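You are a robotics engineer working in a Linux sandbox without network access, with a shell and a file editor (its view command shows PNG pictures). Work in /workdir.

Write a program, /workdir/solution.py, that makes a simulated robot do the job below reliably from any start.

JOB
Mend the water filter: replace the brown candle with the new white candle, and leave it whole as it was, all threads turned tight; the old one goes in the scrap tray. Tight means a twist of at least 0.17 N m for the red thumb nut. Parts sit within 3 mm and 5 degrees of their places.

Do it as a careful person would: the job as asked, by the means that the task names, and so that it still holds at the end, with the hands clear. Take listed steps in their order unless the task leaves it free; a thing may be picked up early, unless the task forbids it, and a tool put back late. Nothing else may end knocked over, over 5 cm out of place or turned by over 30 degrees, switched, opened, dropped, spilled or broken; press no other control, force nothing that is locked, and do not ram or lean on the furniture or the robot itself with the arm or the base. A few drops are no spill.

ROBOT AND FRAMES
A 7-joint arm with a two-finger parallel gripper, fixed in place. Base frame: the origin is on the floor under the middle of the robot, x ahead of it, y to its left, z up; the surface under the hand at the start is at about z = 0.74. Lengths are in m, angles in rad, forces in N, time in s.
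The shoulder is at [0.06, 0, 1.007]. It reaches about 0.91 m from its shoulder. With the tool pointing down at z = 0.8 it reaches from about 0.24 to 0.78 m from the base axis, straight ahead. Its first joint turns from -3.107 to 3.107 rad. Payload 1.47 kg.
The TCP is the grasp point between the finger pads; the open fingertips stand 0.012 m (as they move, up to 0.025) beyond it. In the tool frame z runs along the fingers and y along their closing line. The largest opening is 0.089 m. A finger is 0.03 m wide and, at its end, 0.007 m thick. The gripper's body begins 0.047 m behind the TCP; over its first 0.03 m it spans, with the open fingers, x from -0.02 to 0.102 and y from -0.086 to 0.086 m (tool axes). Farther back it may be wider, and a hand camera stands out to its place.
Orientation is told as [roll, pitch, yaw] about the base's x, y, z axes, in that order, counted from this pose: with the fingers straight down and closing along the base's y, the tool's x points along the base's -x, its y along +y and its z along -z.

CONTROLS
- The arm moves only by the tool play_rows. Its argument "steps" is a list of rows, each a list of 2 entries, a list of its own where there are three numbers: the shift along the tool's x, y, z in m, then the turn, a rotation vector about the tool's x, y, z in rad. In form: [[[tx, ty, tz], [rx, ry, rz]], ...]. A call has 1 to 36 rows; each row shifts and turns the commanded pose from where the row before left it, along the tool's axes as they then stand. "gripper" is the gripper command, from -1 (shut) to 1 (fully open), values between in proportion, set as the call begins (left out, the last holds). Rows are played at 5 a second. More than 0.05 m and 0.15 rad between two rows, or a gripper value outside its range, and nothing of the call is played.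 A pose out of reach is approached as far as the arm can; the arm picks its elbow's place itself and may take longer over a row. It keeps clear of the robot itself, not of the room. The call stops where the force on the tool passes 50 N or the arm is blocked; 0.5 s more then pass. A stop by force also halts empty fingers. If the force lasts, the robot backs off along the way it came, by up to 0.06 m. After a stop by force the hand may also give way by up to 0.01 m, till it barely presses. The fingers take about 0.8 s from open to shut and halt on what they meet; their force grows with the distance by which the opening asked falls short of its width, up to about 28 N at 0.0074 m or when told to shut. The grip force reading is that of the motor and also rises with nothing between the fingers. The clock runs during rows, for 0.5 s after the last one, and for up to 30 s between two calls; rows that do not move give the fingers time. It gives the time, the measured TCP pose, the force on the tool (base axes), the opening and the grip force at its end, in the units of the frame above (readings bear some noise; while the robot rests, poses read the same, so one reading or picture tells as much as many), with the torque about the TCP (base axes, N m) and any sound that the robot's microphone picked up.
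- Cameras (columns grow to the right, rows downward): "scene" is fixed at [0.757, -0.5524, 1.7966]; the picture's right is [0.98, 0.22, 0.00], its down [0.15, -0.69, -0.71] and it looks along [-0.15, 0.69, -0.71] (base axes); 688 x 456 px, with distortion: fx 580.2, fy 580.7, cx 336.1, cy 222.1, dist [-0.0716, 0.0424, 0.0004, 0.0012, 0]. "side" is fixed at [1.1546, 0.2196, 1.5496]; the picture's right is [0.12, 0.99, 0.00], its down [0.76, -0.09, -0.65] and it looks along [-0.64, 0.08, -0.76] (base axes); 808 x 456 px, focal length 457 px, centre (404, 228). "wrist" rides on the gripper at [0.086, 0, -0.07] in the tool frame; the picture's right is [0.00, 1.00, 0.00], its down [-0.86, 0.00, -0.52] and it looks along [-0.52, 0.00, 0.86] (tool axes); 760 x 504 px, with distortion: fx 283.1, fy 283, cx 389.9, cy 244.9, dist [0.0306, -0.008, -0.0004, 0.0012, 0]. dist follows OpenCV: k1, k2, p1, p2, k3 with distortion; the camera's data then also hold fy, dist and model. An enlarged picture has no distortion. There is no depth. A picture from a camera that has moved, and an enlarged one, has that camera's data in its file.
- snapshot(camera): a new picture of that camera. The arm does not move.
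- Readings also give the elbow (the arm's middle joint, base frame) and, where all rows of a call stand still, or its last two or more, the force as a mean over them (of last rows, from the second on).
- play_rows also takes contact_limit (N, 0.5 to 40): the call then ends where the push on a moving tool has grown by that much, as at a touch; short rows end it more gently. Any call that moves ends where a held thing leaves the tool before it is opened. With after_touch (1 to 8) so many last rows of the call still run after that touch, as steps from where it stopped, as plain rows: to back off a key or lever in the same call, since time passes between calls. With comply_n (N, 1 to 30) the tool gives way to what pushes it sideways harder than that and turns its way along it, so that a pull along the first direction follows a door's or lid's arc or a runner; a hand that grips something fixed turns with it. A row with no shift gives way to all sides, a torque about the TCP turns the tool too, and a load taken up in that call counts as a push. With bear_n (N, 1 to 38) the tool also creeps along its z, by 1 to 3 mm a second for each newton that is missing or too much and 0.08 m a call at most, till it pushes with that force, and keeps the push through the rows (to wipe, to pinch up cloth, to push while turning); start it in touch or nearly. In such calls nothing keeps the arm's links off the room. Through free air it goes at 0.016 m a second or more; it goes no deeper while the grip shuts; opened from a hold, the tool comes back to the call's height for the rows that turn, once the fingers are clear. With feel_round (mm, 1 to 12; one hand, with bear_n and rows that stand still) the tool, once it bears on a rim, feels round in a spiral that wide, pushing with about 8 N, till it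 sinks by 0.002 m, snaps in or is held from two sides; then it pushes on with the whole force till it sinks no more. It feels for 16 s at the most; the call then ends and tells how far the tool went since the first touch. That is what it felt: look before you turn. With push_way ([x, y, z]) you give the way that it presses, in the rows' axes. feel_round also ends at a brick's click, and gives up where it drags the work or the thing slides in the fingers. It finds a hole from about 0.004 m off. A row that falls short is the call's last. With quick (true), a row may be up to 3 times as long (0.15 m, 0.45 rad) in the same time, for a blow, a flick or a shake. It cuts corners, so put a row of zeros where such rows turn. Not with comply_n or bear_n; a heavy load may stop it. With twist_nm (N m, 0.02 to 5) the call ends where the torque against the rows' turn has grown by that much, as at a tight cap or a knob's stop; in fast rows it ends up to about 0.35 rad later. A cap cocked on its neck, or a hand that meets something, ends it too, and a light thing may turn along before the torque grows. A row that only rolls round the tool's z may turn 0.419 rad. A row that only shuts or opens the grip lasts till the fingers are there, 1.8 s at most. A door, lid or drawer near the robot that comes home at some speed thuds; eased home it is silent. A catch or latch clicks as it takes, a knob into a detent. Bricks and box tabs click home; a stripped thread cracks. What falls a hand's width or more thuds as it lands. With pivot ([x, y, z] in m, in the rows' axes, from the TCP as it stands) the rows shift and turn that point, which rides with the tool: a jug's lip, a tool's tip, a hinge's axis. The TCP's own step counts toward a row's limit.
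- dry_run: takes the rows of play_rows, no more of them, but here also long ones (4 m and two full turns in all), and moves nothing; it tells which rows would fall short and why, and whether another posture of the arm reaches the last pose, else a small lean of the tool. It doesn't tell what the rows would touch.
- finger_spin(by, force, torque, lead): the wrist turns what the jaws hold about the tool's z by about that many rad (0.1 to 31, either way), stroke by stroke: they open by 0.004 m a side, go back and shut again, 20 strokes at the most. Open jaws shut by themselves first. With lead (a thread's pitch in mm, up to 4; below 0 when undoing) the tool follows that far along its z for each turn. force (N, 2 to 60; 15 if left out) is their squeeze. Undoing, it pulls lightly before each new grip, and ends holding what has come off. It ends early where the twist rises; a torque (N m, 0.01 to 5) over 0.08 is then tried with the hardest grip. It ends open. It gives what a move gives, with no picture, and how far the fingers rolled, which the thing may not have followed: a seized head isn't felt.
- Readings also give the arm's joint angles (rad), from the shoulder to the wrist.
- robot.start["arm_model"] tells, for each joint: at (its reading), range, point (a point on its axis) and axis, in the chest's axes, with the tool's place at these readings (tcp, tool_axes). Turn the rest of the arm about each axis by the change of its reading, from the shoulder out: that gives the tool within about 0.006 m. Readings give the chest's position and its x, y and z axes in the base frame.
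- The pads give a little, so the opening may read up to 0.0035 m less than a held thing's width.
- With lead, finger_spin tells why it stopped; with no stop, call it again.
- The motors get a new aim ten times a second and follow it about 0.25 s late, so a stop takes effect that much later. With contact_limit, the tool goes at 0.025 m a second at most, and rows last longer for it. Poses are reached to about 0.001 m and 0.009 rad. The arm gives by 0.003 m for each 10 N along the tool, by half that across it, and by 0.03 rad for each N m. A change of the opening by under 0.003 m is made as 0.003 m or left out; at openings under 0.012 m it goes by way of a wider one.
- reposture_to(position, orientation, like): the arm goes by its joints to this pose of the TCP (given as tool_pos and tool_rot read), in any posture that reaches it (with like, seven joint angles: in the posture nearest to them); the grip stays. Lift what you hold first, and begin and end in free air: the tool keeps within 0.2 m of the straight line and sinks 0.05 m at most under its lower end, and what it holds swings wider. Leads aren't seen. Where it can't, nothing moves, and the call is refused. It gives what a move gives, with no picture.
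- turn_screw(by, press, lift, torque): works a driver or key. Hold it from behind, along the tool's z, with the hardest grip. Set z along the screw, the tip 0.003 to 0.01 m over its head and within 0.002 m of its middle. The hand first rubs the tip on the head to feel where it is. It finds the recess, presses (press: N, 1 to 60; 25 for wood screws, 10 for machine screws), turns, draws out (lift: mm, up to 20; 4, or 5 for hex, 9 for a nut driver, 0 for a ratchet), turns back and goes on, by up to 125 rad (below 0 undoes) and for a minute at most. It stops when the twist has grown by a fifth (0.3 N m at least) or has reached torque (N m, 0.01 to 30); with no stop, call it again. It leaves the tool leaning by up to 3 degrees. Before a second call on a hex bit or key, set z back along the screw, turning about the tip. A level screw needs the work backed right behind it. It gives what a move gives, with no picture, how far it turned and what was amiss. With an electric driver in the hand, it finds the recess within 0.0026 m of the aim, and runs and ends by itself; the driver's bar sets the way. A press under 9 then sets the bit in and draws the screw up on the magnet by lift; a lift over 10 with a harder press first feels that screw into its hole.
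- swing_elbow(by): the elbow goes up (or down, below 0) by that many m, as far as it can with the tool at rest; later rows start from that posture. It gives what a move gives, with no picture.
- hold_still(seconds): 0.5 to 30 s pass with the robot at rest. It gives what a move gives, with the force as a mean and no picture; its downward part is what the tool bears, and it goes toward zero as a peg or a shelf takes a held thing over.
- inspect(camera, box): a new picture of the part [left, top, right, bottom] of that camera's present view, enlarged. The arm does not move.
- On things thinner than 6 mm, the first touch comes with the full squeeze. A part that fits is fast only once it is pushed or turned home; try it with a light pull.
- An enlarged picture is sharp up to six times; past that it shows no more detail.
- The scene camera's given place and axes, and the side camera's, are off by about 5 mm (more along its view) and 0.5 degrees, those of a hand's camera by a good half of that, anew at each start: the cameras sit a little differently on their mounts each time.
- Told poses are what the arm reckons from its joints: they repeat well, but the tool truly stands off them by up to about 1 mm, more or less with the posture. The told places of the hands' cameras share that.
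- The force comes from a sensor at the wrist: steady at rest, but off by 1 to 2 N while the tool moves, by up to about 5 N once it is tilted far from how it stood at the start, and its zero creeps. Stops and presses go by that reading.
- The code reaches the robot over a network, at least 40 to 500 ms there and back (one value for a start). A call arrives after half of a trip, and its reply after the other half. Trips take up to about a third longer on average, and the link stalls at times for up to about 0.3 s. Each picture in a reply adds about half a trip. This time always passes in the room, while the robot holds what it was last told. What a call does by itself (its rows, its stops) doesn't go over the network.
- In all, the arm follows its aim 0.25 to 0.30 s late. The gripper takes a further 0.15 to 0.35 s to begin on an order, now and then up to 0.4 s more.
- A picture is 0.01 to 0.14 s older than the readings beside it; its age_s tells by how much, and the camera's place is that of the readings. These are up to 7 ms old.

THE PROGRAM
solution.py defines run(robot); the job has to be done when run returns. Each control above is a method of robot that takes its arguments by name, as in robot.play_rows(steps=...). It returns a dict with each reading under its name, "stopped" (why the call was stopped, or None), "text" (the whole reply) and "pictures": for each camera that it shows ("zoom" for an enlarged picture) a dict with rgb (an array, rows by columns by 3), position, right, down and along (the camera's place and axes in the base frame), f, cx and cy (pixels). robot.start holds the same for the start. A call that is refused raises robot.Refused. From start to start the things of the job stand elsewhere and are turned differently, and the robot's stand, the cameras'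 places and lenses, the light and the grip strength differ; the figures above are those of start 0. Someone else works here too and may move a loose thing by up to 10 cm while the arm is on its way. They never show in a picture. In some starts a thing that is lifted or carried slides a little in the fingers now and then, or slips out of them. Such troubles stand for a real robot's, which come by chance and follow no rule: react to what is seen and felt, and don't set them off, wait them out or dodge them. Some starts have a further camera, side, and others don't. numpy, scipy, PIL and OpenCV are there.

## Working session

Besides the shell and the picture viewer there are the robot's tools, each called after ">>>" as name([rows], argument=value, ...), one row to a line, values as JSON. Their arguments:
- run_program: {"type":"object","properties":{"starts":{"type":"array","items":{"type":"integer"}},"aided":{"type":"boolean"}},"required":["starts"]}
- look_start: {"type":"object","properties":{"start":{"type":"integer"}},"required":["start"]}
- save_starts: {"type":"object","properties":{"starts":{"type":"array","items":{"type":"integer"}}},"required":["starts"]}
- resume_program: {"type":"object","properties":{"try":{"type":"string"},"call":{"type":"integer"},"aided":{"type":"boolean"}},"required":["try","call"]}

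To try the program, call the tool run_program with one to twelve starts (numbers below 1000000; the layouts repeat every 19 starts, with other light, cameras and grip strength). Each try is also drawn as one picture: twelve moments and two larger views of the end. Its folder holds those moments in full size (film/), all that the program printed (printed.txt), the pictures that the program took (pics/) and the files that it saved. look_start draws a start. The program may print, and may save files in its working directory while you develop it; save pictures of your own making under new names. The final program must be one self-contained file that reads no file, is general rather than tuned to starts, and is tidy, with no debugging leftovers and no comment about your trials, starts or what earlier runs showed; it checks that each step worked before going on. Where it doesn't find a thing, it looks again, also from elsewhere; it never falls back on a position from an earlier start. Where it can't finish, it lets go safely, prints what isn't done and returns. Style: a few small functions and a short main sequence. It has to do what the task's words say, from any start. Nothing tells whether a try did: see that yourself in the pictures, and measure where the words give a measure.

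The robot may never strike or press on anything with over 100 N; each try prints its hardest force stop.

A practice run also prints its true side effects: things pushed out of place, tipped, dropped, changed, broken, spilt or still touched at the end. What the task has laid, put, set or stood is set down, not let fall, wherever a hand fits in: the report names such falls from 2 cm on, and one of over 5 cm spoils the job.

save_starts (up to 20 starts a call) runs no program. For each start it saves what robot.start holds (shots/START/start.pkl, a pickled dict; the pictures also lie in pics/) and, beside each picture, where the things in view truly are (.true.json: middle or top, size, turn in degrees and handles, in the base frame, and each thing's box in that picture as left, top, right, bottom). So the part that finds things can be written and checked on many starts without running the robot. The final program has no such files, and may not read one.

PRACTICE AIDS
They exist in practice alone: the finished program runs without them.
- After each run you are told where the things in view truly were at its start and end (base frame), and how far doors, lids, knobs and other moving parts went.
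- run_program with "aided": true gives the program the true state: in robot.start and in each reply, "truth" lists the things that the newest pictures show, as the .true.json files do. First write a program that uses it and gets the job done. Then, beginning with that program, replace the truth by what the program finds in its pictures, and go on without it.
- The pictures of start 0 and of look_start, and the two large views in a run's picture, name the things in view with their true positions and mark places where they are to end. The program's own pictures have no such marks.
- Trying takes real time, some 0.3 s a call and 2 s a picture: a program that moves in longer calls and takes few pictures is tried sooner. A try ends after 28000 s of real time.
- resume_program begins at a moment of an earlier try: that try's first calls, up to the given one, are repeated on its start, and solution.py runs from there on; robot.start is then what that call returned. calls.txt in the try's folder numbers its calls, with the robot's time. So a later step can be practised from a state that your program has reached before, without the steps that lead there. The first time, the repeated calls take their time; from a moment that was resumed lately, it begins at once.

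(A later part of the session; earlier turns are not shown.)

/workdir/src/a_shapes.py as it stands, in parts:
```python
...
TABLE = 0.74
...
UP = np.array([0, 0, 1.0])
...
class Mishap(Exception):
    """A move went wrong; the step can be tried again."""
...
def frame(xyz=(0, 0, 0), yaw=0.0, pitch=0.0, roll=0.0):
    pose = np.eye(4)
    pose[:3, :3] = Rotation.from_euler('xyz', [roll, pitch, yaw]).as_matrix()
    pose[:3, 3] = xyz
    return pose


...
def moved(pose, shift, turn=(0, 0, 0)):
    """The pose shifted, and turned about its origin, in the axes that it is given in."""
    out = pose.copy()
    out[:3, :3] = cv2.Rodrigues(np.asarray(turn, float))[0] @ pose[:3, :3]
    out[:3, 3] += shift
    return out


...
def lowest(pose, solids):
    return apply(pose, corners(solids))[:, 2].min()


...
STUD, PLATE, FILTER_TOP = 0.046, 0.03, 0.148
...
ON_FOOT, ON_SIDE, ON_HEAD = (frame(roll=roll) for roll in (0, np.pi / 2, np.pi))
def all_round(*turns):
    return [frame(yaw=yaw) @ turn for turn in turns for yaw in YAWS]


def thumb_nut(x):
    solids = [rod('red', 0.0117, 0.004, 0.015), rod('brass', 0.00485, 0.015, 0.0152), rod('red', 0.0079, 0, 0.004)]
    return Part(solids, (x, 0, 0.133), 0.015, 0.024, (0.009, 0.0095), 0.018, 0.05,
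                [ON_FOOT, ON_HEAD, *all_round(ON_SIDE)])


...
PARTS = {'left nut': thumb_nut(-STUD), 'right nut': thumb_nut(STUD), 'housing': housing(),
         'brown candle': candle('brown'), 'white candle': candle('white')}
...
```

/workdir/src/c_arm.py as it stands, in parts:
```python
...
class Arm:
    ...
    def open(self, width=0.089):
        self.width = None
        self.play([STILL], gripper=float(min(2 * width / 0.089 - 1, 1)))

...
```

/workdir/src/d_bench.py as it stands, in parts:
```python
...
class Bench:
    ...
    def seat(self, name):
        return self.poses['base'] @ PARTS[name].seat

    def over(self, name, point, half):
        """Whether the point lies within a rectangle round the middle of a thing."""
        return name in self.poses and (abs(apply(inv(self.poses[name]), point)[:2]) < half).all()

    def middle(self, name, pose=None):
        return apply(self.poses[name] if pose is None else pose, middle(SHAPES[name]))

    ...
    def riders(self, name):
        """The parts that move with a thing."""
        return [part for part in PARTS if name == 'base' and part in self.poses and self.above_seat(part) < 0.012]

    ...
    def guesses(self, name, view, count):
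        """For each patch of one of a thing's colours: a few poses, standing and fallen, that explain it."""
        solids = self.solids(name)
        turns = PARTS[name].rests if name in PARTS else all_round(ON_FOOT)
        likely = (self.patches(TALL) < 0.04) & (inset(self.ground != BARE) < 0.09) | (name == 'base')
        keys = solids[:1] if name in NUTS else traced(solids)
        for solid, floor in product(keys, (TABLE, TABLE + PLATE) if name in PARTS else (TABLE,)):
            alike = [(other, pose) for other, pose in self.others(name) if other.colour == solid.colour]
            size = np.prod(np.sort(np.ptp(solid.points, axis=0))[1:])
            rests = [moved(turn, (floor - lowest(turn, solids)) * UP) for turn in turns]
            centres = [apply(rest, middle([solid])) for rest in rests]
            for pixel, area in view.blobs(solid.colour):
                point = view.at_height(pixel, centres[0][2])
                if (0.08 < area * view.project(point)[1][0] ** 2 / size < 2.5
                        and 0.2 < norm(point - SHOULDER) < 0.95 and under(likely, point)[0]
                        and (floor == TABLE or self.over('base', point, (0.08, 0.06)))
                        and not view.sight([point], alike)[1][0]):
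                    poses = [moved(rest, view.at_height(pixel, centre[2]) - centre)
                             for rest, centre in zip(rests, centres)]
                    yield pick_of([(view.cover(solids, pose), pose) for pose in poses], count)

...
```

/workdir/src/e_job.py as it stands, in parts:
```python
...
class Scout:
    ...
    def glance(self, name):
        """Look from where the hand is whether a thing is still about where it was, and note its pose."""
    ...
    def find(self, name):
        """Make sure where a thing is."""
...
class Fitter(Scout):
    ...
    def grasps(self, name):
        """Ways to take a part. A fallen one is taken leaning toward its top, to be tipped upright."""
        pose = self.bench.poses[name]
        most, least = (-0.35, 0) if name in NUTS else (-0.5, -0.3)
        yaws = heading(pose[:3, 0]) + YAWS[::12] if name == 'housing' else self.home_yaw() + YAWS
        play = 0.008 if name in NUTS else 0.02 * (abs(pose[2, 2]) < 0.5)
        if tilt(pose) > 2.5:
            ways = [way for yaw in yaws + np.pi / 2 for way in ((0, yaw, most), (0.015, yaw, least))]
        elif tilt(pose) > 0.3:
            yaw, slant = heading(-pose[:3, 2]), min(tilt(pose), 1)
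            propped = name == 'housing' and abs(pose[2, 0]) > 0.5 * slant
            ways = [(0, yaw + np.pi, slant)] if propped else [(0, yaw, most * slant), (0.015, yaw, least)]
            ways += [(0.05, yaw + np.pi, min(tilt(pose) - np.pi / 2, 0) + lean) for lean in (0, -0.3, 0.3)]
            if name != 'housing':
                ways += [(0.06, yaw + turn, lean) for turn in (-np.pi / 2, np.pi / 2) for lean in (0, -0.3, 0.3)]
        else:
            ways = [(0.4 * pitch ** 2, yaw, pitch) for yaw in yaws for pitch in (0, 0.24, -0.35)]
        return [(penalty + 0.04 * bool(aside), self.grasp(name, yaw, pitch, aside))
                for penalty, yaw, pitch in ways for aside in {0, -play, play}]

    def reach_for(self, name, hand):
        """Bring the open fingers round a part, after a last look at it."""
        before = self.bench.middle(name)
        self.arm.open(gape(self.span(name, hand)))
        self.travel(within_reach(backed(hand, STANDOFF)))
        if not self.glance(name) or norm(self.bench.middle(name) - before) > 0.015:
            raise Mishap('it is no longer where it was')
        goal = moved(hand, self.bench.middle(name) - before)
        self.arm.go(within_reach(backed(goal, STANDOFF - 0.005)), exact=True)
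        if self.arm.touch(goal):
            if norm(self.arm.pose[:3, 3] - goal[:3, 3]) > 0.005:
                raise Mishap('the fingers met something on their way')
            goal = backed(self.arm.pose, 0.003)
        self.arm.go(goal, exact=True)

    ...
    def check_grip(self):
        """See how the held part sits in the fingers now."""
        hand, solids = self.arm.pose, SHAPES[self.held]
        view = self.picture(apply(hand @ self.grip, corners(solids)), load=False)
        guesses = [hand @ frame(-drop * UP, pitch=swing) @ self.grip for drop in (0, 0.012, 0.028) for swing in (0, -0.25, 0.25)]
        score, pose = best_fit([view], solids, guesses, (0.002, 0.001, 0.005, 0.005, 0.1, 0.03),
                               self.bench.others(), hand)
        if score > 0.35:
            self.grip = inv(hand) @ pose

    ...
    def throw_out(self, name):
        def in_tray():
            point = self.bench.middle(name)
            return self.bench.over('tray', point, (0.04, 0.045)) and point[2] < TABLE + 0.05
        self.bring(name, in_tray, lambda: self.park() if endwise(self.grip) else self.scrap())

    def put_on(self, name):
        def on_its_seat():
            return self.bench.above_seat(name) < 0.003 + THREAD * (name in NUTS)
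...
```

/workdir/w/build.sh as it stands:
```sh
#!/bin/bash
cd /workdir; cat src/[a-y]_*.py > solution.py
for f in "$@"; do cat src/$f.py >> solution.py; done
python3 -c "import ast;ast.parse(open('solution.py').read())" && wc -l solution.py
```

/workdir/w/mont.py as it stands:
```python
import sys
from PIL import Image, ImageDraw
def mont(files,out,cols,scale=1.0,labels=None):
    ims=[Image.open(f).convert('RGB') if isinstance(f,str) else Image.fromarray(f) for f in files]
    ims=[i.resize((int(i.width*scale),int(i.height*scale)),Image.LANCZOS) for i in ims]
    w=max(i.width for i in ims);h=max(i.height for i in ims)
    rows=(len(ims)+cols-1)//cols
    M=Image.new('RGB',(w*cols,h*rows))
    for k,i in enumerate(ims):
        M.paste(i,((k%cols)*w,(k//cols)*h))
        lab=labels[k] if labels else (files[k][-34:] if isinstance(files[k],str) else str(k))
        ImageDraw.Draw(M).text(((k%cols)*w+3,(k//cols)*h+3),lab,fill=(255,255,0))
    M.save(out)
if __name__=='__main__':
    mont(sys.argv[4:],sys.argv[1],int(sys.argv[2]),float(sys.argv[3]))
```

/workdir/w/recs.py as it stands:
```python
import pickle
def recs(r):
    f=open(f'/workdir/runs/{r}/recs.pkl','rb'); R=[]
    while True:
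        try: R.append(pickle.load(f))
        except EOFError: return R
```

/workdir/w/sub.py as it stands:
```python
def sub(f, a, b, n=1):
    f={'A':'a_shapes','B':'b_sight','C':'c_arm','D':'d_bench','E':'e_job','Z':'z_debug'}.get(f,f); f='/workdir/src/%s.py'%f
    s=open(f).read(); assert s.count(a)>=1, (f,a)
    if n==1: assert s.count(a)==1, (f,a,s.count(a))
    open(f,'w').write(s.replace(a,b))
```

```bash
cd /workdir; cp -r src src_bak5; python3 - <<'EOF'
exec(open('w/sub.py').read())
sub('A', "[ON_FOOT, ON_HEAD, *all_round(ON_SIDE)])", "[ON_FOOT, ON_HEAD, *all_round(ON_SIDE, frame(roll=0.76))])")
sub('D', """        for solid, floor in product(keys, (TABLE, TABLE + PLATE) if name in PARTS else (TABLE,)):
""", """        floors = {0, PLATE, PARTS[name].seat[2, 3]} if name in PARTS else {0}
        for solid, floor in product(keys, floors):
""")
sub('D', "moved(turn, (floor - lowest(turn, solids)) * UP)", "moved(turn, (TABLE + floor - lowest(turn, solids)) * UP)")
sub('D', "and (floor == TABLE or self.over('base', point, (0.08, 0.06)))", "and (not floor or self.over('base', point, (0.08, 0.06)))")
sub('E', "for way in ((0, yaw, most), (0.015, yaw, least))]", "for way in ((0, yaw, most), (0.015, yaw, least), (0.08, yaw, 0.24))]")
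sub('E', """        if not self.glance(name) or norm(self.bench.middle(name) - before) > 0.015:
            raise Mishap('it is no longer where it was')
""", """        seen = self.glance(name)
        if not seen and name not in self.bench.riders('base'):
            del self.bench.poses[name]
        if not seen or norm(self.bench.middle(name) - before) > 0.015:
            raise Mishap('it is no longer where it was')
""")
EOF
cat w/dev.py | head -60; cat w/t20.py
```

```text
import sys, json, glob, numpy as np, cv2, time
from PIL import Image
sys.path.insert(0,'/workdir/w')
from mont import mont
for _f in sorted(glob.glob('/workdir/src/[a-y]_*.py')): exec(compile(open(_f).read(),_f,'exec'))
def load(f):
    f=f.replace('.png','')
    p=json.load(open(f+'.json')); p={k:(np.array(v) if isinstance(v,list) else v) for k,v in p.items()}; p['rgb']=np.array(Image.open(f+'.png').convert('RGB')); return p
def autogain(p):
    a=p['rgb'].reshape(-1,3).astype(float)+1
    m=(a.min(1)>100)&(a.max(1)/a.min(1)<1.4); l=np.log(a[m,0]/a[m,2]); t=np.percentile(l,25); k=abs(l-t)<0.03
    c=np.median(a[m][k],0); return c[1]/c
CAM=np.eye(4); CAM[:3,:3]=np.array([[0,1,0],[-0.8565,0,-0.5161],[-0.5161,0,0.8565]]).T; CAM[:3,3]=[0.086,0,-0.07]
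def toolof(v): return v.camera@inv(CAM)
def truth(s):
    T={}
    for c in ('wrist','side','scene'):
        try: L=json.load(open(f'/workdir/shots/{s}/pics/000_{c}.true.json'))['things']
        except Exception: continue
        for t in L: T[t['name']]=t
    return T
def draw(v,items,up=1,others=()):
    im=np.clip(v.rgb,0,255).astype(np.uint8).copy()
    if up!=1: im=cv2.resize(im,None,fx=up,fy=up,interpolation=cv2.INTER_CUBIC)
    for s,pose in list(items)+v.hand:
        pts,n=v.outline(s,pose,120); P=apply(pose,pts)
        seen=v.sight(P,[(a,b) for a,b in list(items)+list(others) if not (a is s and b is pose)])[0] if (s,id(pose)) not in [(a,id(b)) for a,b in v.hand] else np.ones(len(P),bool)
        for (u,w),k in zip((v.project(P)[0]+0.5)*up-0.5,seen):
            if k and 0<=u<im.shape[1]-1 and 0<=w<im.shape[0]-1: im[int(round(w)),int(round(u))]=(0,255,0) if s.colour in v.maps else (255,0,255); im[int(round(w)),int(round(u))+1 if u<im.shape[1]-2 else 0]=(0,255,0) if s.colour in v.maps else (255,0,255)
    return im
def maps_img(v):
    m=v.maps; col={'red':(255,0,0),'brown':(170,90,0),'brass':(255,255,0),'blue':(0,80,255),'white':(255,255,255),'black':(0,120,0),'table':(90,90,90)}
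    return np.clip(sum(m[k][...,None]*np.array(c) for k,c in col.items()),0,255).astype(np.uint8)
def pics(r,kind): return sorted(glob.glob(f'/workdir/runs/{r}/pics/*_{kind}.png'))
exec(open('/workdir/w/recs.py').read())
import zlib
def bench_of(st):
    b=Bench(); b.poses=dict(st['poses']); b.ground=np.frombuffer(zlib.decompress(st['ground']),np.uint8).reshape(GRID.shape[:2]).copy(); return b
def ground_img(b,extra=None):
    im=np.array([(0,0,0),(170,170,170),(200,150,60),(40,60,140)],np.uint8)[b.ground]
    im[b.heights()>TABLE+0.001]=(220,40,40)
    if extra is not None: im[extra]=(0,200,0)
    return np.ascontiguousarray(im.transpose(1,0,2)[::-1,::-1])
def picfiles(r): return sorted((f for f in glob.glob(f'/workdir/runs/{r}/pics/*.png') if not f.split('/')[-1].startswith('000')),key=lambda f:int(f.split('/')[-1].split('_')[0]))
def view_of(r,rec,load_held=True):
    st=rec['state']; p=load(picfiles(r)[rec['pic']-1]); hand=frame(st['reading']['tool_pos'],*st['reading']['tool_rot'][::-1])
    ahead=[(s,hand) for s in hand_shape(st['reading']['opening'])[:3]]
    if st['held'] and load_held: ahead+=[(s,hand@st['grip']) for s in SHAPES[st['held']]]
    return View(p,st['gains'] if st['gains'] is not None else grey_gains(p['rgb']),st['mount'],ahead)
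exec(open('/workdir/w/dev.py').read())
import os
from multiprocessing import Pool
KEY={'left nut': 'red thumb nut', 'right nut': 'red thumb nut', 'housing': 'filter housing', 'base': 'filter base', 'tray': 'scrap tray'}
def err(name,pose,truth):
    c = apply(pose, (0, 0, corners(SHAPES[name])[:, 2].max() / 2))
    T=sorted((t for t in truth if t['name']==KEY.get(name,name) and 'centre' in t),key=lambda t:norm(np.array(t['centre'])-c))
    return (norm(np.array(T[0]['centre'])-c)*1000,T[0].get('tilt'),T[0]['centre']) if T else (-1,None,None)
def one(r):
    out=[]; R=[x for x in recs(r) if x['kind']=='pic']; pend=[]; first=None
    for x in R:
        ch=[c[0] for c in x['chain']]; name=next((c[1] for c in x['chain'] if c[1]),None)
        if name not in PARTS: continue
        if ch[:2]==['overviews','clues'] and 'L' in sys.argv[1] and prev!='overviews':
            b=bench_of(x['state']); v=view_of(r,x); b.chart(v); t=time.process_time(); pt=np.array(x['state']['reading']['tool_pos'])
            S=sorted([(s-0.7*norm((p[:3,3]-pt)[:2]),s,p) for s,p in b.sightings(name,v) if s>0.3],key=lambda q:-q[0])
            out.append(('loc',r,x['pic'],name,round(time.process_time()-t,1),[(round(float(s),2),round(err(name,p,x['truth'])[0]),round(np.degrees(tilt(p)))) for _,s,p in S[:4]],err(name,NOWHERE,x['truth'])[1:]))
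        if ch[:2]==['close_up','search'] and 'P' in sys.argv[1]:
            pend.append(x)
            if len(pend)==2:
                b=bench_of(x['state']); vs=[view_of(r,y) for y in pend]; pend=[]; t=time.process_time()
                near=vs[1].at_height(vs[1].size/2,0.77); clue=frame(near-middle(SHAPES[name]))
                s,p=b.pinpoint(name,vs,clue); e=err(name,p,x['truth'])
                out.append(('pin',r,x['pic'],name,round(time.process_time()-t,1),round(float(s),2),round(e[0],1),round(np.degrees(tilt(p))),e[1],round(norm(near[:2]-e[2][:2]),2) if e[2] else None))
        prev=ch[0]
    return out
if __name__=='__main__':
    runs=sorted(os.path.basename(d) for p in sys.argv[2:] for d in glob.glob('/workdir/runs/%s*'%p) if os.path.exists(d+'/recs.pkl'))
    with Pool(os.cpu_count()) as P: res=sum(P.map(one,runs,1),[])
    L=[o for o in res if o[0]=='loc']; good=[o for o in L if o[5] and 0<=o[5][0][1]<30]
    print('loc',len(L),'good',len(good),'lowest',sorted(o[5][0][0] for o in good)[:8],'max t',max([o[4] for o in L]+[0]))
    for o in L:
        if o not in good and (o[5] or o[6][1] and o[6][1][2]>0.5): print(*o)
    L=[o for o in res if o[0]=='pin']; good=[o for o in L if o[5]>0.56 and 0<=o[6]<4 and abs(o[7]-o[8])<8]
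    print('pin',len(L),'good',len(good),'lowest',sorted(o[5] for o in good)[:12],'max t',max([o[4] for o in L]+[0]))
    for o in L:
        if o not in good and (o[5]>0.4 or o[9] is not None and o[9]<0.06): print(*o)
```

```bash
cd /workdir; time python3 w/t20.py PL 027 2>&1 | cut -c1-230 | tail -40
```

```text
loc 59 good 27 lowest [0.7, 0.7, 0.7, 0.72, 0.74, 0.75, 0.81, 0.82] max t 2.3
loc 027_start51 78 left nut 0.5 [(0.31, 394, 90)] (90, [0.305, 0.133, 0.012])
loc 027_start51 81 left nut 0.9 [(0.51, 574, 90), (0.33, 570, 90)] (90, [0.305, 0.133, 0.012])
loc 027_start52 60 housing 0.9 [(0.5, 34, 180), (0.45, 42, 180)] (180, [0.611, 0.474, 0.791])
loc 027_start53 26 housing 0.3 [(0.72, 907, 71)] (90, [0.439, -0.063, 0.028])
loc 027_start53 29 housing 0.6 [(0.46, 982, 71)] (90, [0.439, -0.063, 0.028])
loc 027_start53 32 housing 0.6 [(0.45, 900, 71), (0.35, 975, 71)] (90, [0.439, -0.063, 0.028])
loc 027_start53 37 housing 0.9 [(0.31, 971, 71), (0.54, 1234, 90)] (90, [0.439, -0.063, 0.028])
loc 027_start54 41 white candle 1.7 [(0.62, 98, 90)] (90, [0.47, 0.305, 0.758])
loc 027_start55 23 right nut 0.5 [(0.45, 428, 90)] (90, [0.329, -0.087, 0.012])
loc 027_start55 26 right nut 0.5 [(0.31, 407, 90)] (90, [0.329, -0.087, 0.012])
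loc 027_start55 29 right nut 0.5 [(0.5, 437, 90)] (90, [0.329, -0.087, 0.012])
loc 027_start55 32 right nut 0.9 [(0.52, 328, 90), (0.46, 471, 90)] (90, [0.329, -0.087, 0.012])
loc 027_start55 42 right nut 1.0 [(0.79, 337, 44), (0.44, 450, 90)] (90, [0.329, -0.087, 0.012])
loc 027_start57 27 housing 0.3 [(0.73, 120, 71)] (27, [0.585, 0.324, 0.846])
loc 027_start57 30 housing 0.9 [(0.69, 32, 0), (0.54, 61, 0), (0.51, 114, 71)] (27, [0.583, 0.325, 0.846])
loc 027_start59 28 right nut 0.0 [] (0, [0.609, 0.188, 0.747])
loc 027_start59 39 right nut 1.0 [(0.46, 443, 90), (0.45, 494, 44)] (0, [0.609, 0.188, 0.747])
loc 027_start60 21 right nut 1.0 [(0.75, 103, 44), (0.74, 6, 90)] (0, [0.396, 0.336, 0.747])
loc 027_start60 27 right nut 0.6 [(0.41, 410, 90)] (0, [0.396, 0.336, 0.747])
loc 027_start60 30 right nut 1.0 [(0.5, 409, 90), (0.37, 280, 90)] (0, [0.396, 0.336, 0.747])
loc 027_start60 35 right nut 0.0 [] (0, [0.396, 0.336, 0.747])
loc 027_start60 43 right nut 0.0 [] (0, [0.396, 0.336, 0.747])
pin 70 good 33 lowest [0.71, 0.72, 0.74, 0.77, 0.77, 0.78, 0.8, 0.83, 0.83, 0.85, 0.9, 0.9] max t 8.8
pin 027_start53 28 housing 3.5 0.56 916.5 74 90 0.54
pin 027_start54 43 white candle 5.8 0.42 117.5 0 90 0.1
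pin 027_start57 29 housing 3.9 0.52 109.3 72 27 0.14
pin 027_start59 38 right nut 6.8 0.42 458.0 90 0 0.4
pin 027_start60 23 right nut 0.6 0.09 86.1 3 0 0.03
real	2m26.349s
user	4m40.810s
sys	0m0.976s
```

```bash
cd /workdir; ls runs | sed 's/_start.*//' | uniq -c | tr '\n' ' '; echo; for d in runs/01[0-5]_* runs/025_*; do n=$(grep -c "search" $d/log.txt 2>/dev/null); [ "$n" != "0" ] && echo $d $(grep "search\|PRINT" $d/log.txt 2>/dev/null| cut -c1-70 | sed 's/  */ /g' | head -6 | tr '\n' '|'); done 2>/dev/null | cut -c1-330
```

```text
      1 002       1 003       1 004       1 005       1 006       1 007       4 008       2 009       6 010       3 011      12 012       1 013       1 014       8 015       1 016       8 017       6 018       6 019       6 020       1 021       6 022      10 023      10 024      10 025      10 026      10 027 
runs/010_start0 448.8 search white candle | 474.1 PRINT The white candle: the arm was stopped: stopped in row 4| 481.4 search white candle | 507.2 PRINT The white candle: it is no longer where it was. Trying | 517.9 search white candle | 544.0 PRINT The white candle: it is no longer where it was. Trying |
runs/010_start1 485.5 search white candle | 512.9 PRINT The white candle: the arm was stopped: stopped in row 3| 522.7 search white candle | 568.4 PRINT The white candle: it is no longer where it was. Trying | 589.2 PRINT The white candle: it is no longer where it was. Trying | 611.5 PRINT The white candle: it is no longer where
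runs/010_start14 62.1 search tray | 573.0 search white candle | 605.2 PRINT The white candle: it is no longer where it was. Trying | 614.3 search white candle | 878.4 PRINT Stopped: the white candle is nowhere to be seen. Not don|
runs/010_start2 482.7 search white candle | 511.2 PRINT The white candle: it is no longer where it was. Trying | 522.9 search white candle | 550.1 PRINT The white candle: the arm was stopped: stopped in row 4| 559.1 search white candle | 586.6 PRINT The white candle: the arm was stopped: stopped in row 5|
runs/010_start6 470.2 search white candle | 497.0 PRINT The white candle: it is no longer where it was. Trying | 508.5 search white candle | 538.0 PRINT The white candle: the arm was stopped: stopped in row 4| 550.6 search white candle | 579.9 PRINT The white candle: it is no longer where it was. Trying |
runs/011_start14 66.2 search tray |1151.1 search housing |
runs/012_start17 354.0 PRINT The housing: it slipped in the fingers. Trying again.| 358.4 search base | 533.5 PRINT Stopped: the base is nowhere to be seen. Not done: take |
runs/012_start4 553.0 PRINT The right nut: the fingers did not close on it. Trying | 560.8 search right nut |1969.7 PRINT The filter is mended.|
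runs/015_start101 409.0 PRINT The brown candle: it slipped in the fingers. Trying aga| 414.2 search brown candle | 987.4 PRINT The filter is mended.|
runs/015_start103 459.1 PRINT The housing: it is no longer where it was. Trying again| 463.9 search housing | 948.0 PRINT The filter is mended.|
runs/015_start104 156.3 PRINT The left nut: it slipped in the fingers. Trying again.| 159.3 search left nut | 309.0 PRINT Stopped: the left nut is nowhere to be seen. Not done: t|
runs/015_start106 526.1 PRINT The right nut: it is no longer where it was. Trying aga| 537.8 search right nut | 883.8 PRINT The filter is mended.|
runs/025_start109 93.2 search tray | 981.0 PRINT The filter is mended.|
runs/025_start111 378.9 PRINT The housing: it slipped in the fingers. Trying again.| 382.0 search housing |1052.7 PRINT The filter is mended.|
```

```bash
cd /workdir; python3 - <<'EOF'
exec(open('w/sub.py').read())
sub('E', """            point = self.bench.middle(name)
            return self.bench.over('tray', point, (0.04, 0.045)) and point[2] < TABLE + 0.05
""", """            point = self.bench.middle(name)
            if point[2] > TABLE + 0.05:
                return False
            self.find('tray')
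            return self.bench.over('tray', point, (0.04, 0.045))
""")
sub('E', """        guesses = [hand @ frame(-drop * UP, pitch=swing) @ self.grip for drop in (0, 0.012, 0.028) for swing in (0, -0.25, 0.25)]
""", """        guesses = [hand @ frame(-drop * UP, pitch=swing) @ self.grip
                   for drop, swing in product((0, 0.012, 0.028), (0, -0.25, 0.25))]
""")
sub('E', """            ways = [way for yaw in yaws + np.pi / 2 for way in ((0, yaw, most), (0.015, yaw, least), (0.08, yaw, 0.24))]
""", """            ways = [(penalty, yaw + np.pi / 2, lean) for yaw in yaws
                    for penalty, lean in ((0, most), (0.015, least), (0.08, 0.24))]
""")
EOF
awk 'length>120{print FILENAME": "FNR": "length}' src/[a-y]_*.py; w/build.sh z_debug; sed -n 1,40p runs/025_start109/log.txt | cut -c1-150 | sed 's/  */ /g'
```

```text
1415 solution.py
 0.0 survey 
 0.0 best blue+brass+16 4 0.7s 0.14 (0.5410 0.6670 0.7400 y1.47 t0.00) d001
 0.0 best blue+brass+16 4 0.4s 0.05 (0.6947 0.5250 0.7400 y-0.81 t0.00) d002
 0.0 best blue+brass+16 4 0.4s 0.22 (0.6747 0.3459 0.7400 y-2.29 t0.00) d003
 0.0 best blue+brass+16 4 0.4s 0.16 (0.5723 0.5908 0.7400 y-0.77 t0.00) d004
 0.0 best blue+brass+16 4 0.5s 0.09 (0.7022 0.4076 0.7400 y-0.77 t0.00) d005
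 0.0 best blue+brass+16 4 0.9s 0.22 (0.6742 0.3463 0.7400 y-2.28 t0.00) d006
 0.0 best blue+brass+16 4 0.8s 0.56 (0.6697 0.2716 0.7400 y-0.99 t0.00) d007
 0.0 best blue+brass+16 4 0.8s 0.47 (0.6699 0.2716 0.7400 y2.15 t0.00) d008
 0.0 best blue+brass+16 4 0.9s 0.16 (0.5722 0.5908 0.7400 y-0.76 t0.00) d009
 0.0 best blue+brass+16 4 0.9s 0.09 (0.6496 0.3875 0.7400 y-1.79 t0.00) d010
 0.0 best blue+brass+16 4 0.8s 0.22 (0.6746 0.3459 0.7400 y-2.29 t0.00) d011
 0.0 best blue+brass+16 4 1.0s 0.56 (0.6698 0.2716 0.7400 y-0.99 t0.00) d012
 0.0 best blue+brass+16 4 1.0s 0.47 (0.6699 0.2716 0.7400 y2.15 t0.00) d013
 0.0 best blue+brass+16 4 1.1s 0.15 (0.5723 0.5908 0.7400 y2.38 t0.00) d014
 0.0 best blue+brass+16 4 0.4s 0.09 (0.6495 0.3879 0.7400 y1.35 t0.00) d015
 0.0 best blue+brass+16 4 0.4s 0.24 (0.6701 0.3501 0.7400 y0.99 t0.00) d016
 0.0 best blue+brass+16 4 0.9s 0.47 (0.6699 0.2716 0.7400 y2.15 t0.00) d017
 0.0 best blue+brass+16 4 1.0s 0.56 (0.6698 0.2716 0.7400 y-0.99 t0.00) d018
 0.0 best blue+brass+16 4 0.9s 0.15 (0.5722 0.5908 0.7400 y2.38 t0.00) d019
 0.0 best blue+brass+16 4 0.9s 0.09 (0.6496 0.3875 0.7400 y1.35 t0.00) d020
 0.0 best blue+brass+16 4 0.8s 0.24 (0.6746 0.3463 0.7400 y0.86 t0.00) d021
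 0.0 best blue+brass+16 4 1.1s 0.47 (0.6699 0.2716 0.7400 y2.15 t0.00) d022
 0.0 best blue+brass+16 4 1.1s 0.56 (0.6698 0.2716 0.7400 y-0.99 t0.00) d023
 0.0 best blue+brass+16 4 0.6s 0.06 (0.2415 0.8562 0.7400 y-1.86 t0.00) d024
 0.0 best blue+brass+16 4 0.5s 0.02 (0.7139 0.6096 0.7400 y-0.55 t0.00) d025
 0.0 best blue+brass+16 4 1.0s 0.05 (0.5787 0.5704 0.7400 y-0.84 t0.00) d026
 0.0 best blue+brass+16 4 1.0s 0.09 (0.6817 0.4285 0.7400 y-0.77 t0.00) d027
 0.0 best blue+brass+16 4 0.9s 0.56 (0.6697 0.2716 0.7400 y-0.99 t0.00) d028
 0.0 unwind 
 27.0 best blue+brass+16 4 1.1s 0.05 (0.7230 0.4826 0.7400 y-0.04 t0.00) d029
 27.0 best blue+brass+16 4 0.7s 0.28 (0.7371 0.2628 0.7400 y-2.10 t0.00) d030
 27.0 best blue+brass+16 4 0.5s 0.79 (0.6880 0.2632 0.7400 y-0.99 t0.00) d031
 27.0 best blue+brass+16 4 1.1s 0.79 (0.6880 0.2632 0.7400 y-0.99 t0.00) d032
 27.0 best blue+brass+16 4 1.0s 0.08 (0.6671 0.4682 0.7400 y2.14 t0.00) d033
 27.0 best blue+brass+16 4 1.0s 0.79 (0.6880 0.2632 0.7400 y-0.99 t0.00) d034
 27.0 best blue+brass+16 4 1.0s 0.68 (0.6880 0.2632 0.7400 y2.15 t0.00) d035
 27.0 best blue+brass+16 4 1.0s 0.15 (0.2267 -0.5487 0.7400 y-2.39 t0.00) d036
 27.0 best blue+brass+16 4 1.3s 0.80 (0.6880 0.2632 0.7400 y-0.99 t0.00) d037
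 27.0 best blue+brass+16 4 0.8s 0.79 (0.6880 0.2632 0.7400 y-0.99 t0.00) d038
```

>>> run_program(starts=[118,119,120,121,122,123,124,125,126,127])

```text
start 118: the program ran to its end; ended at 1098 s after 561 calls; force stops 0; side effects: none; picture: runs/028_start118/film.png
truly, at the start (base frame, m): filter base middle [0.465, 0.294, 0.814], turned -41.0 degrees; white candle middle [0.375, 0.466, 0.78], turned -22.0 degrees; filter housing middle [0.47, 0.299, 0.821], turned -41.0 degrees; red thumb nut middle [0.435, 0.33, 0.88], turned -41.0 degrees; red thumb nut middle [0.504, 0.269, 0.88], turned -41.0 degrees; brown candle middle [0.47, 0.299, 0.81], turned -41.0 degrees; scrap tray top [0.667, 0.252, 0.744], turned -30.0 degrees; milk powder sachet middle [0.403, 0.208, 0.748], turned -42.0 degrees
truly, at the end (base frame, m): filter base middle [0.463, 0.292, 0.814], turned -41.0 degrees; white candle middle [0.468, 0.298, 0.81], turned -23.0 degrees; filter housing middle [0.469, 0.298, 0.821], turned -42.0 degrees; red thumb nut middle [0.434, 0.328, 0.88], turned -137.0 degrees; red thumb nut middle [0.503, 0.268, 0.88], turned -72.0 degrees; brown candle middle [0.667, 0.254, 0.784], turned -40.0 degrees; scrap tray top [0.667, 0.252, 0.744], turned -30.0 degrees; milk powder sachet middle [0.401, 0.206, 0.748], turned -41.0 degrees; scrap tray middle [0.667, 0.252, 0.751], turned -30.0 degrees
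truly, parts that move: locking tongue turns from 0 (shut) to 60 (open) degrees: -6 at the start, -6 to -6 on the way, -6 at the end; locking tab turns from 0 (shut) to 90 (open) degrees: -0 at the start, -0 to -0 on the way, -0 at the end; cardboard box lid turns from 0 (shut) to 180 (open) degrees: 179.5 at the start, 179.5 to 179.5 on the way, 179.5 at the end; tuck flap turns from 0 (shut) to 90 (open) degrees: 3 at the start, 3 to 3 on the way, 3 at the end; lamp shade turns from -50 (shut) to 40 (open) degrees: 0 at the start, 0 to 0 on the way, 0 at the end; lamp neck turns from -35 (shut) to 30 (open) degrees: 0.2 at the start, 0.2 to 0.2 on the way, 0.2 at the end
1098 The filter is mended.

start 119: the program ran to its end; ended at 936 s after 562 calls; force stops 0; side effects: none; picture: runs/028_start119/film.png
truly, at the start (base frame, m): filter base middle [0.529, 0.314, 0.814], turned -37.0 degrees; white candle middle [0.382, 0.466, 0.78], turned -55.0 degrees; filter housing middle [0.534, 0.32, 0.821], turned -37.0 degrees; red thumb nut middle [0.497, 0.347, 0.88], turned -37.0 degrees; red thumb nut middle [0.571, 0.292, 0.88], turned -37.0 degrees; brown candle middle [0.534, 0.32, 0.81], turned -37.0 degrees; scrap tray top [0.657, 0.215, 0.744], turned -45.0 degrees; milk powder sachet middle [0.474, 0.223, 0.748], turned -37.0 degrees; scrap tray middle [0.657, 0.215, 0.751], turned -45.0 degrees
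truly, at the end (base frame, m): filter base middle [0.529, 0.313, 0.814], turned -37.0 degrees; white candle middle [0.533, 0.32, 0.81], turned -55.0 degrees; filter housing middle [0.533, 0.319, 0.821], turned -38.0 degrees; red thumb nut middle [0.496, 0.347, 0.88], turned -86.0 degrees; red thumb nut middle [0.57, 0.292, 0.88], turned -173.0 degrees; brown candle middle [0.657, 0.215, 0.784], turned -9.0 degrees; scrap tray top [0.657, 0.215, 0.744], turned -45.0 degrees; milk powder sachet middle [0.474, 0.222, 0.748], turned -37.0 degrees; scrap tray middle [0.657, 0.215, 0.751], turned -45.0 degrees
truly, parts that move: locking tongue turns from 0 (shut) to 60 (open) degrees: -6 at the start, -6 to -6 on the way, -6 at the end; locking tab turns from 0 (shut) to 90 (open) degrees: -0 at the start, -0 to -0 on the way, -0 at the end; cardboard box lid turns from 0 (shut) to 180 (open) degrees: 179.5 at the start, 179.5 to 179.5 on the way, 179.5 at the end; tuck flap turns from 0 (shut) to 90 (open) degrees: 3 at the start, 3 to 3 on the way, 3 at the end; lamp shade turns from -50 (shut) to 40 (open) degrees: 0 at the start, 0 to 0 on the way, 0 at the end; lamp neck turns from -35 (shut) to 30 (open) degrees: 0.2 at the start, 0.2 to 0.2 on the way, 0.2 at the end
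935 The filter is mended.

start 120: the program ran to its end; ended at 1046 s after 569 calls; force stops 0; side effects: none; picture: runs/028_start120/film.png
truly, at the start (base frame, m): filter base middle [0.463, -0.245, 0.814], turned -84.0 degrees; white candle middle [0.488, -0.047, 0.78], turned -84.0 degrees; filter housing middle [0.47, -0.244, 0.821], turned -84.0 degrees; red thumb nut middle [0.466, -0.198, 0.88], turned -84.0 degrees; red thumb nut middle [0.475, -0.29, 0.88], turned -84.0 degrees; brown candle middle [0.47, -0.244, 0.81], turned -84.0 degrees; scrap tray top [0.486, -0.418, 0.744], turned -79.0 degrees; milk powder sachet middle [0.358, -0.265, 0.748], turned -85.0 degrees; scrap tray middle [0.486, -0.418, 0.751], turned -79.0 degrees
truly, at the end (base frame, m): filter base middle [0.46, -0.246, 0.814], turned -86.0 degrees; white candle middle [0.468, -0.245, 0.81], turned -85.0 degrees; filter housing middle [0.467, -0.245, 0.821], turned -86.0 degrees; red thumb nut middle [0.464, -0.199, 0.88], turned -149.0 degrees; red thumb nut middle [0.471, -0.291, 0.88], turned -75.0 degrees; brown candle middle [0.486, -0.42, 0.784], turned -84.0 degrees; scrap tray top [0.486, -0.418, 0.744], turned -79.0 degrees; milk powder sachet middle [0.356, -0.265, 0.748], turned -83.0 degrees; scrap tray middle [0.486, -0.418, 0.751], turned -79.0 degrees
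truly, parts that move: locking tongue turns from 0 (shut) to 60 (open) degrees: -6 at the start, -6 to -6 on the way, -6 at the end; locking tab turns from 0 (shut) to 90 (open) degrees: -0 at the start, -0 to -0 on the way, -0 at the end; cardboard box lid turns from 0 (shut) to 180 (open) degrees: 179.5 at the start, 179.5 to 179.5 on the way, 179.5 at the end; tuck flap turns from 0 (shut) to 90 (open) degrees: 3 at the start, 3 to 3 on the way, 3 at the end; lamp shade turns from -50 (shut) to 40 (open) degrees: 0 at the start, 0 to 0 on the way, 0 at the end
1045 The filter is mended.

start 121: the program ran to its end; ended at 885 s after 551 calls; force stops 0; side effects: none; picture: runs/028_start121/film.png
truly, at the start (base frame, m): filter base middle [0.434, 0.272, 0.814], turned -59.0 degrees; white candle middle [0.365, 0.391, 0.78], turned -44.0 degrees; filter housing middle [0.44, 0.276, 0.821], turned -59.0 degrees; red thumb nut middle [0.417, 0.315, 0.88], turned -59.0 degrees; red thumb nut middle [0.464, 0.236, 0.88], turned -59.0 degrees; brown candle middle [0.44, 0.276, 0.81], turned -59.0 degrees; scrap tray top [0.573, 0.157, 0.744], turned -50.0 degrees; milk powder sachet middle [0.348, 0.209, 0.748], turned -59.0 degrees; scrap tray middle [0.573, 0.157, 0.751], turned -50.0 degrees; water filter leaflet middle [0.42, 0.59, 0.883], turned -49.0 degrees; locking tongue middle [0.72, 0.575, 1.017], turned to -6.0 degrees (shut 0.0, open 60.0); locking tab middle [0.728, 0.567, 1.001], turned to -0.0 degrees (shut 0.0, open 90.0)
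truly, at the end (base frame, m): filter base middle [0.434, 0.27, 0.814], turned -63.0 degrees; white candle middle [0.441, 0.274, 0.81], turned -48.0 degrees; filter housing middle [0.441, 0.273, 0.821], turned -63.0 degrees; red thumb nut middle [0.42, 0.314, 0.88], turned -43.0 degrees; red thumb nut middle [0.462, 0.232, 0.88], turned 127.0 degrees; brown candle middle [0.573, 0.158, 0.784], turned -59.0 degrees; scrap tray top [0.573, 0.157, 0.744], turned -50.0 degrees; milk powder sachet middle [0.347, 0.208, 0.748], turned -59.0 degrees; scrap tray middle [0.573, 0.157, 0.751], turned -50.0 degrees; water filter leaflet middle [0.42, 0.59, 0.883], turned -49.0 degrees
truly, parts that move: locking tongue turns from 0 (shut) to 60 (open) degrees: -6 at the start, -6 to -6 on the way, -6 at the end; locking tab turns from 0 (shut) to 90 (open) degrees: -0 at the start, -0 to -0 on the way, -0 at the end; cardboard box lid turns from 0 (shut) to 180 (open) degrees: 179.5 at the start, 179.5 to 179.5 on the way, 179.5 at the end; tuck flap turns from 0 (shut) to 90 (open) degrees: 3 at the start, 3 to 3 on the way, 3 at the end; lamp shade turns from -50 (shut) to 40 (open) degrees: 0 at the start, 0 to 0 on the way, 0 at the end
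885 The filter is mended.

start 122: the program ran to its end; ended at 927 s after 579 calls; force stops 0; side effects: none; picture: runs/028_start122/film.png
truly, at the start (base frame, m): filter base middle [0.562, 0.274, 0.814], turned -39.0 degrees; white candle middle [0.464, 0.39, 0.78], turned -21.0 degrees; filter housing middle [0.567, 0.28, 0.821], turned -39.0 degrees; red thumb nut middle [0.531, 0.309, 0.88], turned -39.0 degrees; red thumb nut middle [0.602, 0.251, 0.88], turned -39.0 degrees; brown candle middle [0.567, 0.28, 0.81], turned -39.0 degrees; scrap tray top [0.692, 0.13, 0.744], turned -42.0 degrees; milk powder sachet middle [0.503, 0.186, 0.748], turned -39.0 degrees
truly, at the end (base frame, m): filter base middle [0.561, 0.268, 0.814], turned -41.0 degrees; white candle middle [0.566, 0.274, 0.81], turned -24.0 degrees; filter housing middle [0.565, 0.275, 0.821], turned -41.0 degrees; red thumb nut middle [0.531, 0.304, 0.88], turned 174.0 degrees; red thumb nut middle [0.601, 0.244, 0.88], turned 141.0 degrees; brown candle middle [0.693, 0.131, 0.784], turned -37.0 degrees; scrap tray top [0.692, 0.13, 0.744], turned -42.0 degrees; milk powder sachet middle [0.498, 0.183, 0.748], turned -40.0 degrees; scrap tray middle [0.692, 0.13, 0.751], turned -42.0 degrees
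truly, parts that move: locking tongue turns from 0 (shut) to 60 (open) degrees: -6 at the start, -6 to -6 on the way, -6 at the end; locking tab turns from 0 (shut) to 90 (open) degrees: -0 at the start, -0 to -0 on the way, -0 at the end; cardboard box lid turns from 0 (shut) to 180 (open) degrees: 179.5 at the start, 179.5 to 179.5 on the way, 179.5 at the end; tuck flap turns from 0 (shut) to 90 (open) degrees: 3 at the start, 3 to 3 on the way, 3 at the end; lamp shade turns from -50 (shut) to 40 (open) degrees: 0 at the start, 0 to 0 on the way, 0 at the end; lamp gooseneck turns from -70 (shut) to 70 (open) degrees: -0 at the start, -0 to -0 on the way, -0 at the end; lamp neck turns from -35 (shut) to 30 (open) degrees: 0.2 at the start, 0.2 to 0.2 on the way, 0.2 at the end; lamp button slides from 0 (shut) to 3 (open) mm: -0 at the start, -0 to -0 on the way, -0 at the end
927 The filter is mended.

start 123: the program ran to its end; ended at 922 s after 557 calls; force stops 0; side effects: none; picture: runs/028_start123/film.png
truly, at the start (base frame, m): filter base middle [0.538, 0.327, 0.814], turned -43.0 degrees; white candle middle [0.436, 0.442, 0.78], turned -49.0 degrees; filter housing middle [0.543, 0.333, 0.821], turned -43.0 degrees; red thumb nut middle [0.509, 0.364, 0.88], turned -43.0 degrees; red thumb nut middle [0.577, 0.302, 0.88], turned -43.0 degrees; brown candle middle [0.543, 0.333, 0.81], turned -43.0 degrees; scrap tray top [0.625, 0.177, 0.744], turned -56.0 degrees
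truly, at the end (base frame, m): filter base middle [0.537, 0.326, 0.814], turned -44.0 degrees; white candle middle [0.542, 0.332, 0.81], turned -65.0 degrees; filter housing middle [0.542, 0.331, 0.821], turned -44.0 degrees; red thumb nut middle [0.509, 0.363, 0.88], turned 160.0 degrees; red thumb nut middle [0.576, 0.3, 0.88], turned 123.0 degrees; brown candle middle [0.625, 0.178, 0.784], turned -43.0 degrees; scrap tray top [0.625, 0.177, 0.744], turned -56.0 degrees; milk powder sachet middle [0.472, 0.242, 0.748], turned -42.0 degrees; scrap tray middle [0.625, 0.177, 0.751], turned -56.0 degrees
truly, parts that move: locking tongue turns from 0 (shut) to 60 (open) degrees: -6 at the start, -6 to -6 on the way, -6 at the end; locking tab turns from 0 (shut) to 90 (open) degrees: -0 at the start, -0 to -0 on the way, -0 at the end; lamp shade turns from -50 (shut) to 40 (open) degrees: 0 at the start, 0 to 0 on the way, 0 at the end; lamp gooseneck turns from -70 (shut) to 70 (open) degrees: -0 at the start, -0 to -0 on the way, -0 at the end; lamp neck turns from -35 (shut) to 30 (open) degrees: 0.2 at the start, 0.2 to 0.2 on the way, 0.2 at the end; lamp button slides from 0 (shut) to 3 (open) mm: -0 at the start, -0 to -0 on the way, -0 at the end; cardboard box lid turns from 0 (shut) to 180 (open) degrees: 179.5 at the start, 179.5 to 179.5 on the way, 179.5 at the end
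922 The filter is mended.

start 124: the program ran to its end; ended at 962 s after 599 calls; force stops 0; side effects: none; picture: runs/028_start124/film.png
truly, at the start (base frame, m): filter base middle [0.536, 0.382, 0.814], turned -60.0 degrees; white candle middle [0.467, 0.539, 0.78], turned -9.0 degrees; filter housing middle [0.543, 0.386, 0.821], turned -60.0 degrees; red thumb nut middle [0.52, 0.426, 0.88], turned -60.0 degrees; red thumb nut middle [0.566, 0.346, 0.88], turned -60.0 degrees; brown candle middle [0.543, 0.386, 0.81], turned -60.0 degrees; scrap tray top [0.722, 0.241, 0.744], turned -62.0 degrees
truly, at the end (base frame, m): filter base middle [0.536, 0.382, 0.814], turned -60.0 degrees; white candle middle [0.543, 0.386, 0.81], turned -100.0 degrees; filter housing middle [0.543, 0.387, 0.821], turned 120.0 degrees; red thumb nut middle [0.52, 0.426, 0.88], turned 103.0 degrees; red thumb nut middle [0.566, 0.346, 0.88], turned 55.0 degrees; brown candle middle [0.722, 0.242, 0.784], turned -60.0 degrees; scrap tray top [0.722, 0.241, 0.744], turned -62.0 degrees; milk powder sachet middle [0.449, 0.321, 0.748], turned -60.0 degrees
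truly, parts that move: locking tongue turns from 0 (shut) to 60 (open) degrees: -6 at the start, -6 to -6 on the way, -6 at the end; locking tab turns from 0 (shut) to 90 (open) degrees: -0 at the start, -0 to -0 on the way, -0 at the end; cardboard box lid turns from 0 (shut) to 180 (open) degrees: 179.5 at the start, 179.5 to 179.5 on the way, 179.5 at the end; tuck flap turns from 0 (shut) to 90 (open) degrees: 3 at the start, 3 to 3 on the way, 3 at the end; lamp shade turns from -50 (shut) to 40 (open) degrees: 0 at the start, 0 to 0 on the way, 0 at the end; lamp gooseneck turns from -70 (shut) to 70 (open) degrees: -0 at the start, -0 to -0 on the way, -0 at the end; lamp neck turns from -35 (shut) to 30 (open) degrees: 0.2 at the start, 0.2 to 0.2 on the way, 0.2 at the end
413 The white candle: it is no longer where it was. Trying again.
521 The housing: it slipped in the fingers. Trying again.
962 The filter is mended.

start 125: the program ran to its end; ended at 1005 s after 566 calls; force stops 0; side effects: none; picture: runs/028_start125/film.png
truly, at the start (base frame, m): filter base middle [0.461, 0.27, 0.814], turned -37.0 degrees; white candle middle [0.383, 0.372, 0.78], turned -37.0 degrees; filter housing middle [0.466, 0.276, 0.821], turned -37.0 degrees; red thumb nut middle [0.429, 0.304, 0.88], turned -37.0 degrees; red thumb nut middle [0.502, 0.249, 0.88], turned -37.0 degrees; brown candle middle [0.466, 0.276, 0.81], turned -37.0 degrees; scrap tray top [0.648, 0.164, 0.744], turned -37.0 degrees
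truly, at the end (base frame, m): filter base middle [0.453, 0.269, 0.814], turned -39.0 degrees; white candle middle [0.458, 0.275, 0.81], turned -39.0 degrees; filter housing middle [0.458, 0.275, 0.821], turned -40.0 degrees; red thumb nut middle [0.423, 0.304, 0.88], turned 33.0 degrees; red thumb nut middle [0.494, 0.245, 0.88], turned 90.0 degrees; brown candle middle [0.649, 0.164, 0.784], turned -37.0 degrees; scrap tray top [0.648, 0.164, 0.744], turned -37.0 degrees; milk powder sachet middle [0.402, 0.176, 0.748], turned -34.0 degrees; scrap tray middle [0.648, 0.164, 0.751], turned -37.0 degrees
truly, parts that move: locking tongue turns from 0 (shut) to 60 (open) degrees: -6 at the start, -6 to -6 on the way, -6 at the end; locking tab turns from 0 (shut) to 90 (open) degrees: -0 at the start, -0 to -0 on the way, -0 at the end; cardboard box lid turns from 0 (shut) to 180 (open) degrees: 179.5 at the start, 179.5 to 179.5 on the way, 179.5 at the end; tuck flap turns from 0 (shut) to 90 (open) degrees: 3 at the start, 3 to 3 on the way, 3 at the end; lamp shade turns from -50 (shut) to 40 (open) degrees: 0 at the start, 0 to 0 on the way, 0 at the end; lamp gooseneck turns from -70 (shut) to 70 (open) degrees: -0 at the start, -0 to -0 on the way, -0 at the end
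1005 The filter is mended.

start 126: the program ran to its end; ended at 1086 s after 586 calls; force stops 0; side effects: none; picture: runs/028_start126/film.png
truly, at the start (base frame, m): filter base middle [0.565, 0.181, 0.814], turned -12.0 degrees; white candle middle [0.488, 0.309, 0.78], turned -21.0 degrees; filter housing middle [0.567, 0.189, 0.821], turned -12.0 degrees; red thumb nut middle [0.522, 0.199, 0.88], turned -12.0 degrees; red thumb nut middle [0.612, 0.179, 0.88], turned -12.0 degrees; brown candle middle [0.567, 0.189, 0.81], turned -12.0 degrees; scrap tray top [0.782, 0.084, 0.744], turned -33.0 degrees; water filter leaflet middle [0.558, 0.513, 0.883], turned -42.0 degrees; lamp shade middle [0.362, 0.736, 0.979], turned to 0.0 degrees (shut -50.0, open 40.0); lamp gooseneck middle [0.3, 0.77, 0.967], turned to -0.0 degrees (shut -70.0, open 70.0)
truly, at the end (base frame, m): filter base middle [0.564, 0.178, 0.814], turned -14.0 degrees; white candle middle [0.566, 0.185, 0.81], turned -9.0 degrees; filter housing middle [0.567, 0.185, 0.821], turned -14.0 degrees; red thumb nut middle [0.521, 0.197, 0.88], turned 147.0 degrees; red thumb nut middle [0.611, 0.174, 0.88], turned -161.0 degrees; brown candle middle [0.785, 0.084, 0.784], turned -162.0 degrees; scrap tray top [0.782, 0.084, 0.744], turned -33.0 degrees; milk powder sachet middle [0.551, 0.073, 0.748], turned -11.0 degrees; scrap tray middle [0.782, 0.084, 0.751], turned -33.0 degrees
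truly, parts that move: lamp shade turns from -50 (shut) to 40 (open) degrees: 0 at the start, 0 to 0 on the way, 0 at the end; lamp gooseneck turns from -70 (shut) to 70 (open) degrees: -0 at the start, -0 to -0 on the way, -0 at the end; locking tongue turns from 0 (shut) to 60 (open) degrees: -6 at the start, -6 to -6 on the way, -6 at the end; locking tab turns from 0 (shut) to 90 (open) degrees: -0 at the start, -0 to -0 on the way, -0 at the end; cardboard box lid turns from 0 (shut) to 180 (open) degrees: 179.5 at the start, 179.5 to 179.5 on the way, 179.5 at the end; tuck flap turns from 0 (shut) to 90 (open) degrees: 3 at the start, 3 to 3 on the way, 3 at the end; lamp neck turns from -35 (shut) to 30 (open) degrees: 0.2 at the start, 0.2 to 0.2 on the way, 0.2 at the end
1086 The filter is mended.

start 127: the program ran to its end; ended at 940 s after 567 calls; force stops 0; side effects: none; picture: runs/028_start127/film.png
truly, at the start (base frame, m): filter base middle [0.476, 0.314, 0.814], turned -22.0 degrees; white candle middle [0.397, 0.442, 0.78], turned -13.0 degrees; filter housing middle [0.479, 0.321, 0.821], turned -22.0 degrees; red thumb nut middle [0.436, 0.338, 0.88], turned -22.0 degrees; red thumb nut middle [0.522, 0.304, 0.88], turned -22.0 degrees; brown candle middle [0.479, 0.321, 0.81], turned -22.0 degrees; scrap tray top [0.625, 0.171, 0.744], turned -18.0 degrees; milk powder sachet middle [0.446, 0.212, 0.748], turned -22.0 degrees; scrap tray middle [0.625, 0.171, 0.751], turned -18.0 degrees
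truly, at the end (base frame, m): filter base middle [0.476, 0.313, 0.814], turned -22.0 degrees; white candle middle [0.479, 0.321, 0.81], turned -30.0 degrees; filter housing middle [0.478, 0.321, 0.821], turned -22.0 degrees; red thumb nut middle [0.436, 0.338, 0.88], turned 155.0 degrees; red thumb nut middle [0.521, 0.304, 0.88], turned 169.0 degrees; brown candle middle [0.624, 0.172, 0.784], turned -22.0 degrees; scrap tray top [0.625, 0.171, 0.744], turned -18.0 degrees; milk powder sachet middle [0.446, 0.211, 0.748], turned -22.0 degrees; scrap tray middle [0.625, 0.171, 0.751], turned -18.0 degrees
truly, parts that move: locking tongue turns from 0 (shut) to 60 (open) degrees: -6 at the start, -6 to -6 on the way, -6 at the end; locking tab turns from 0 (shut) to 90 (open) degrees: -0 at the start, -0 to -0 on the way, -0 at the end; cardboard box lid turns from 0 (shut) to 180 (open) degrees: 179.5 at the start, 179.5 to 179.5 on the way, 179.5 at the end; tuck flap turns from 0 (shut) to 90 (open) degrees: 3 at the start, 3 to 3 on the way, 3 at the end; lamp shade turns from -50 (shut) to 40 (open) degrees: 0 at the start, 0 to 0 on the way, 0 at the end; lamp gooseneck turns from -70 (shut) to 70 (open) degrees: -0 at the start, -0 to -0 on the way, -0 at the end; lamp neck turns from -35 (shut) to 30 (open) degrees: 0.2 at the start, 0.2 to 0.2 on the way, 0.2 at the end; lamp button slides from 0 (shut) to 3 (open) mm: -0 at the start, -0 to -0 on the way, -0 at the end
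940 The filter is mended.
```

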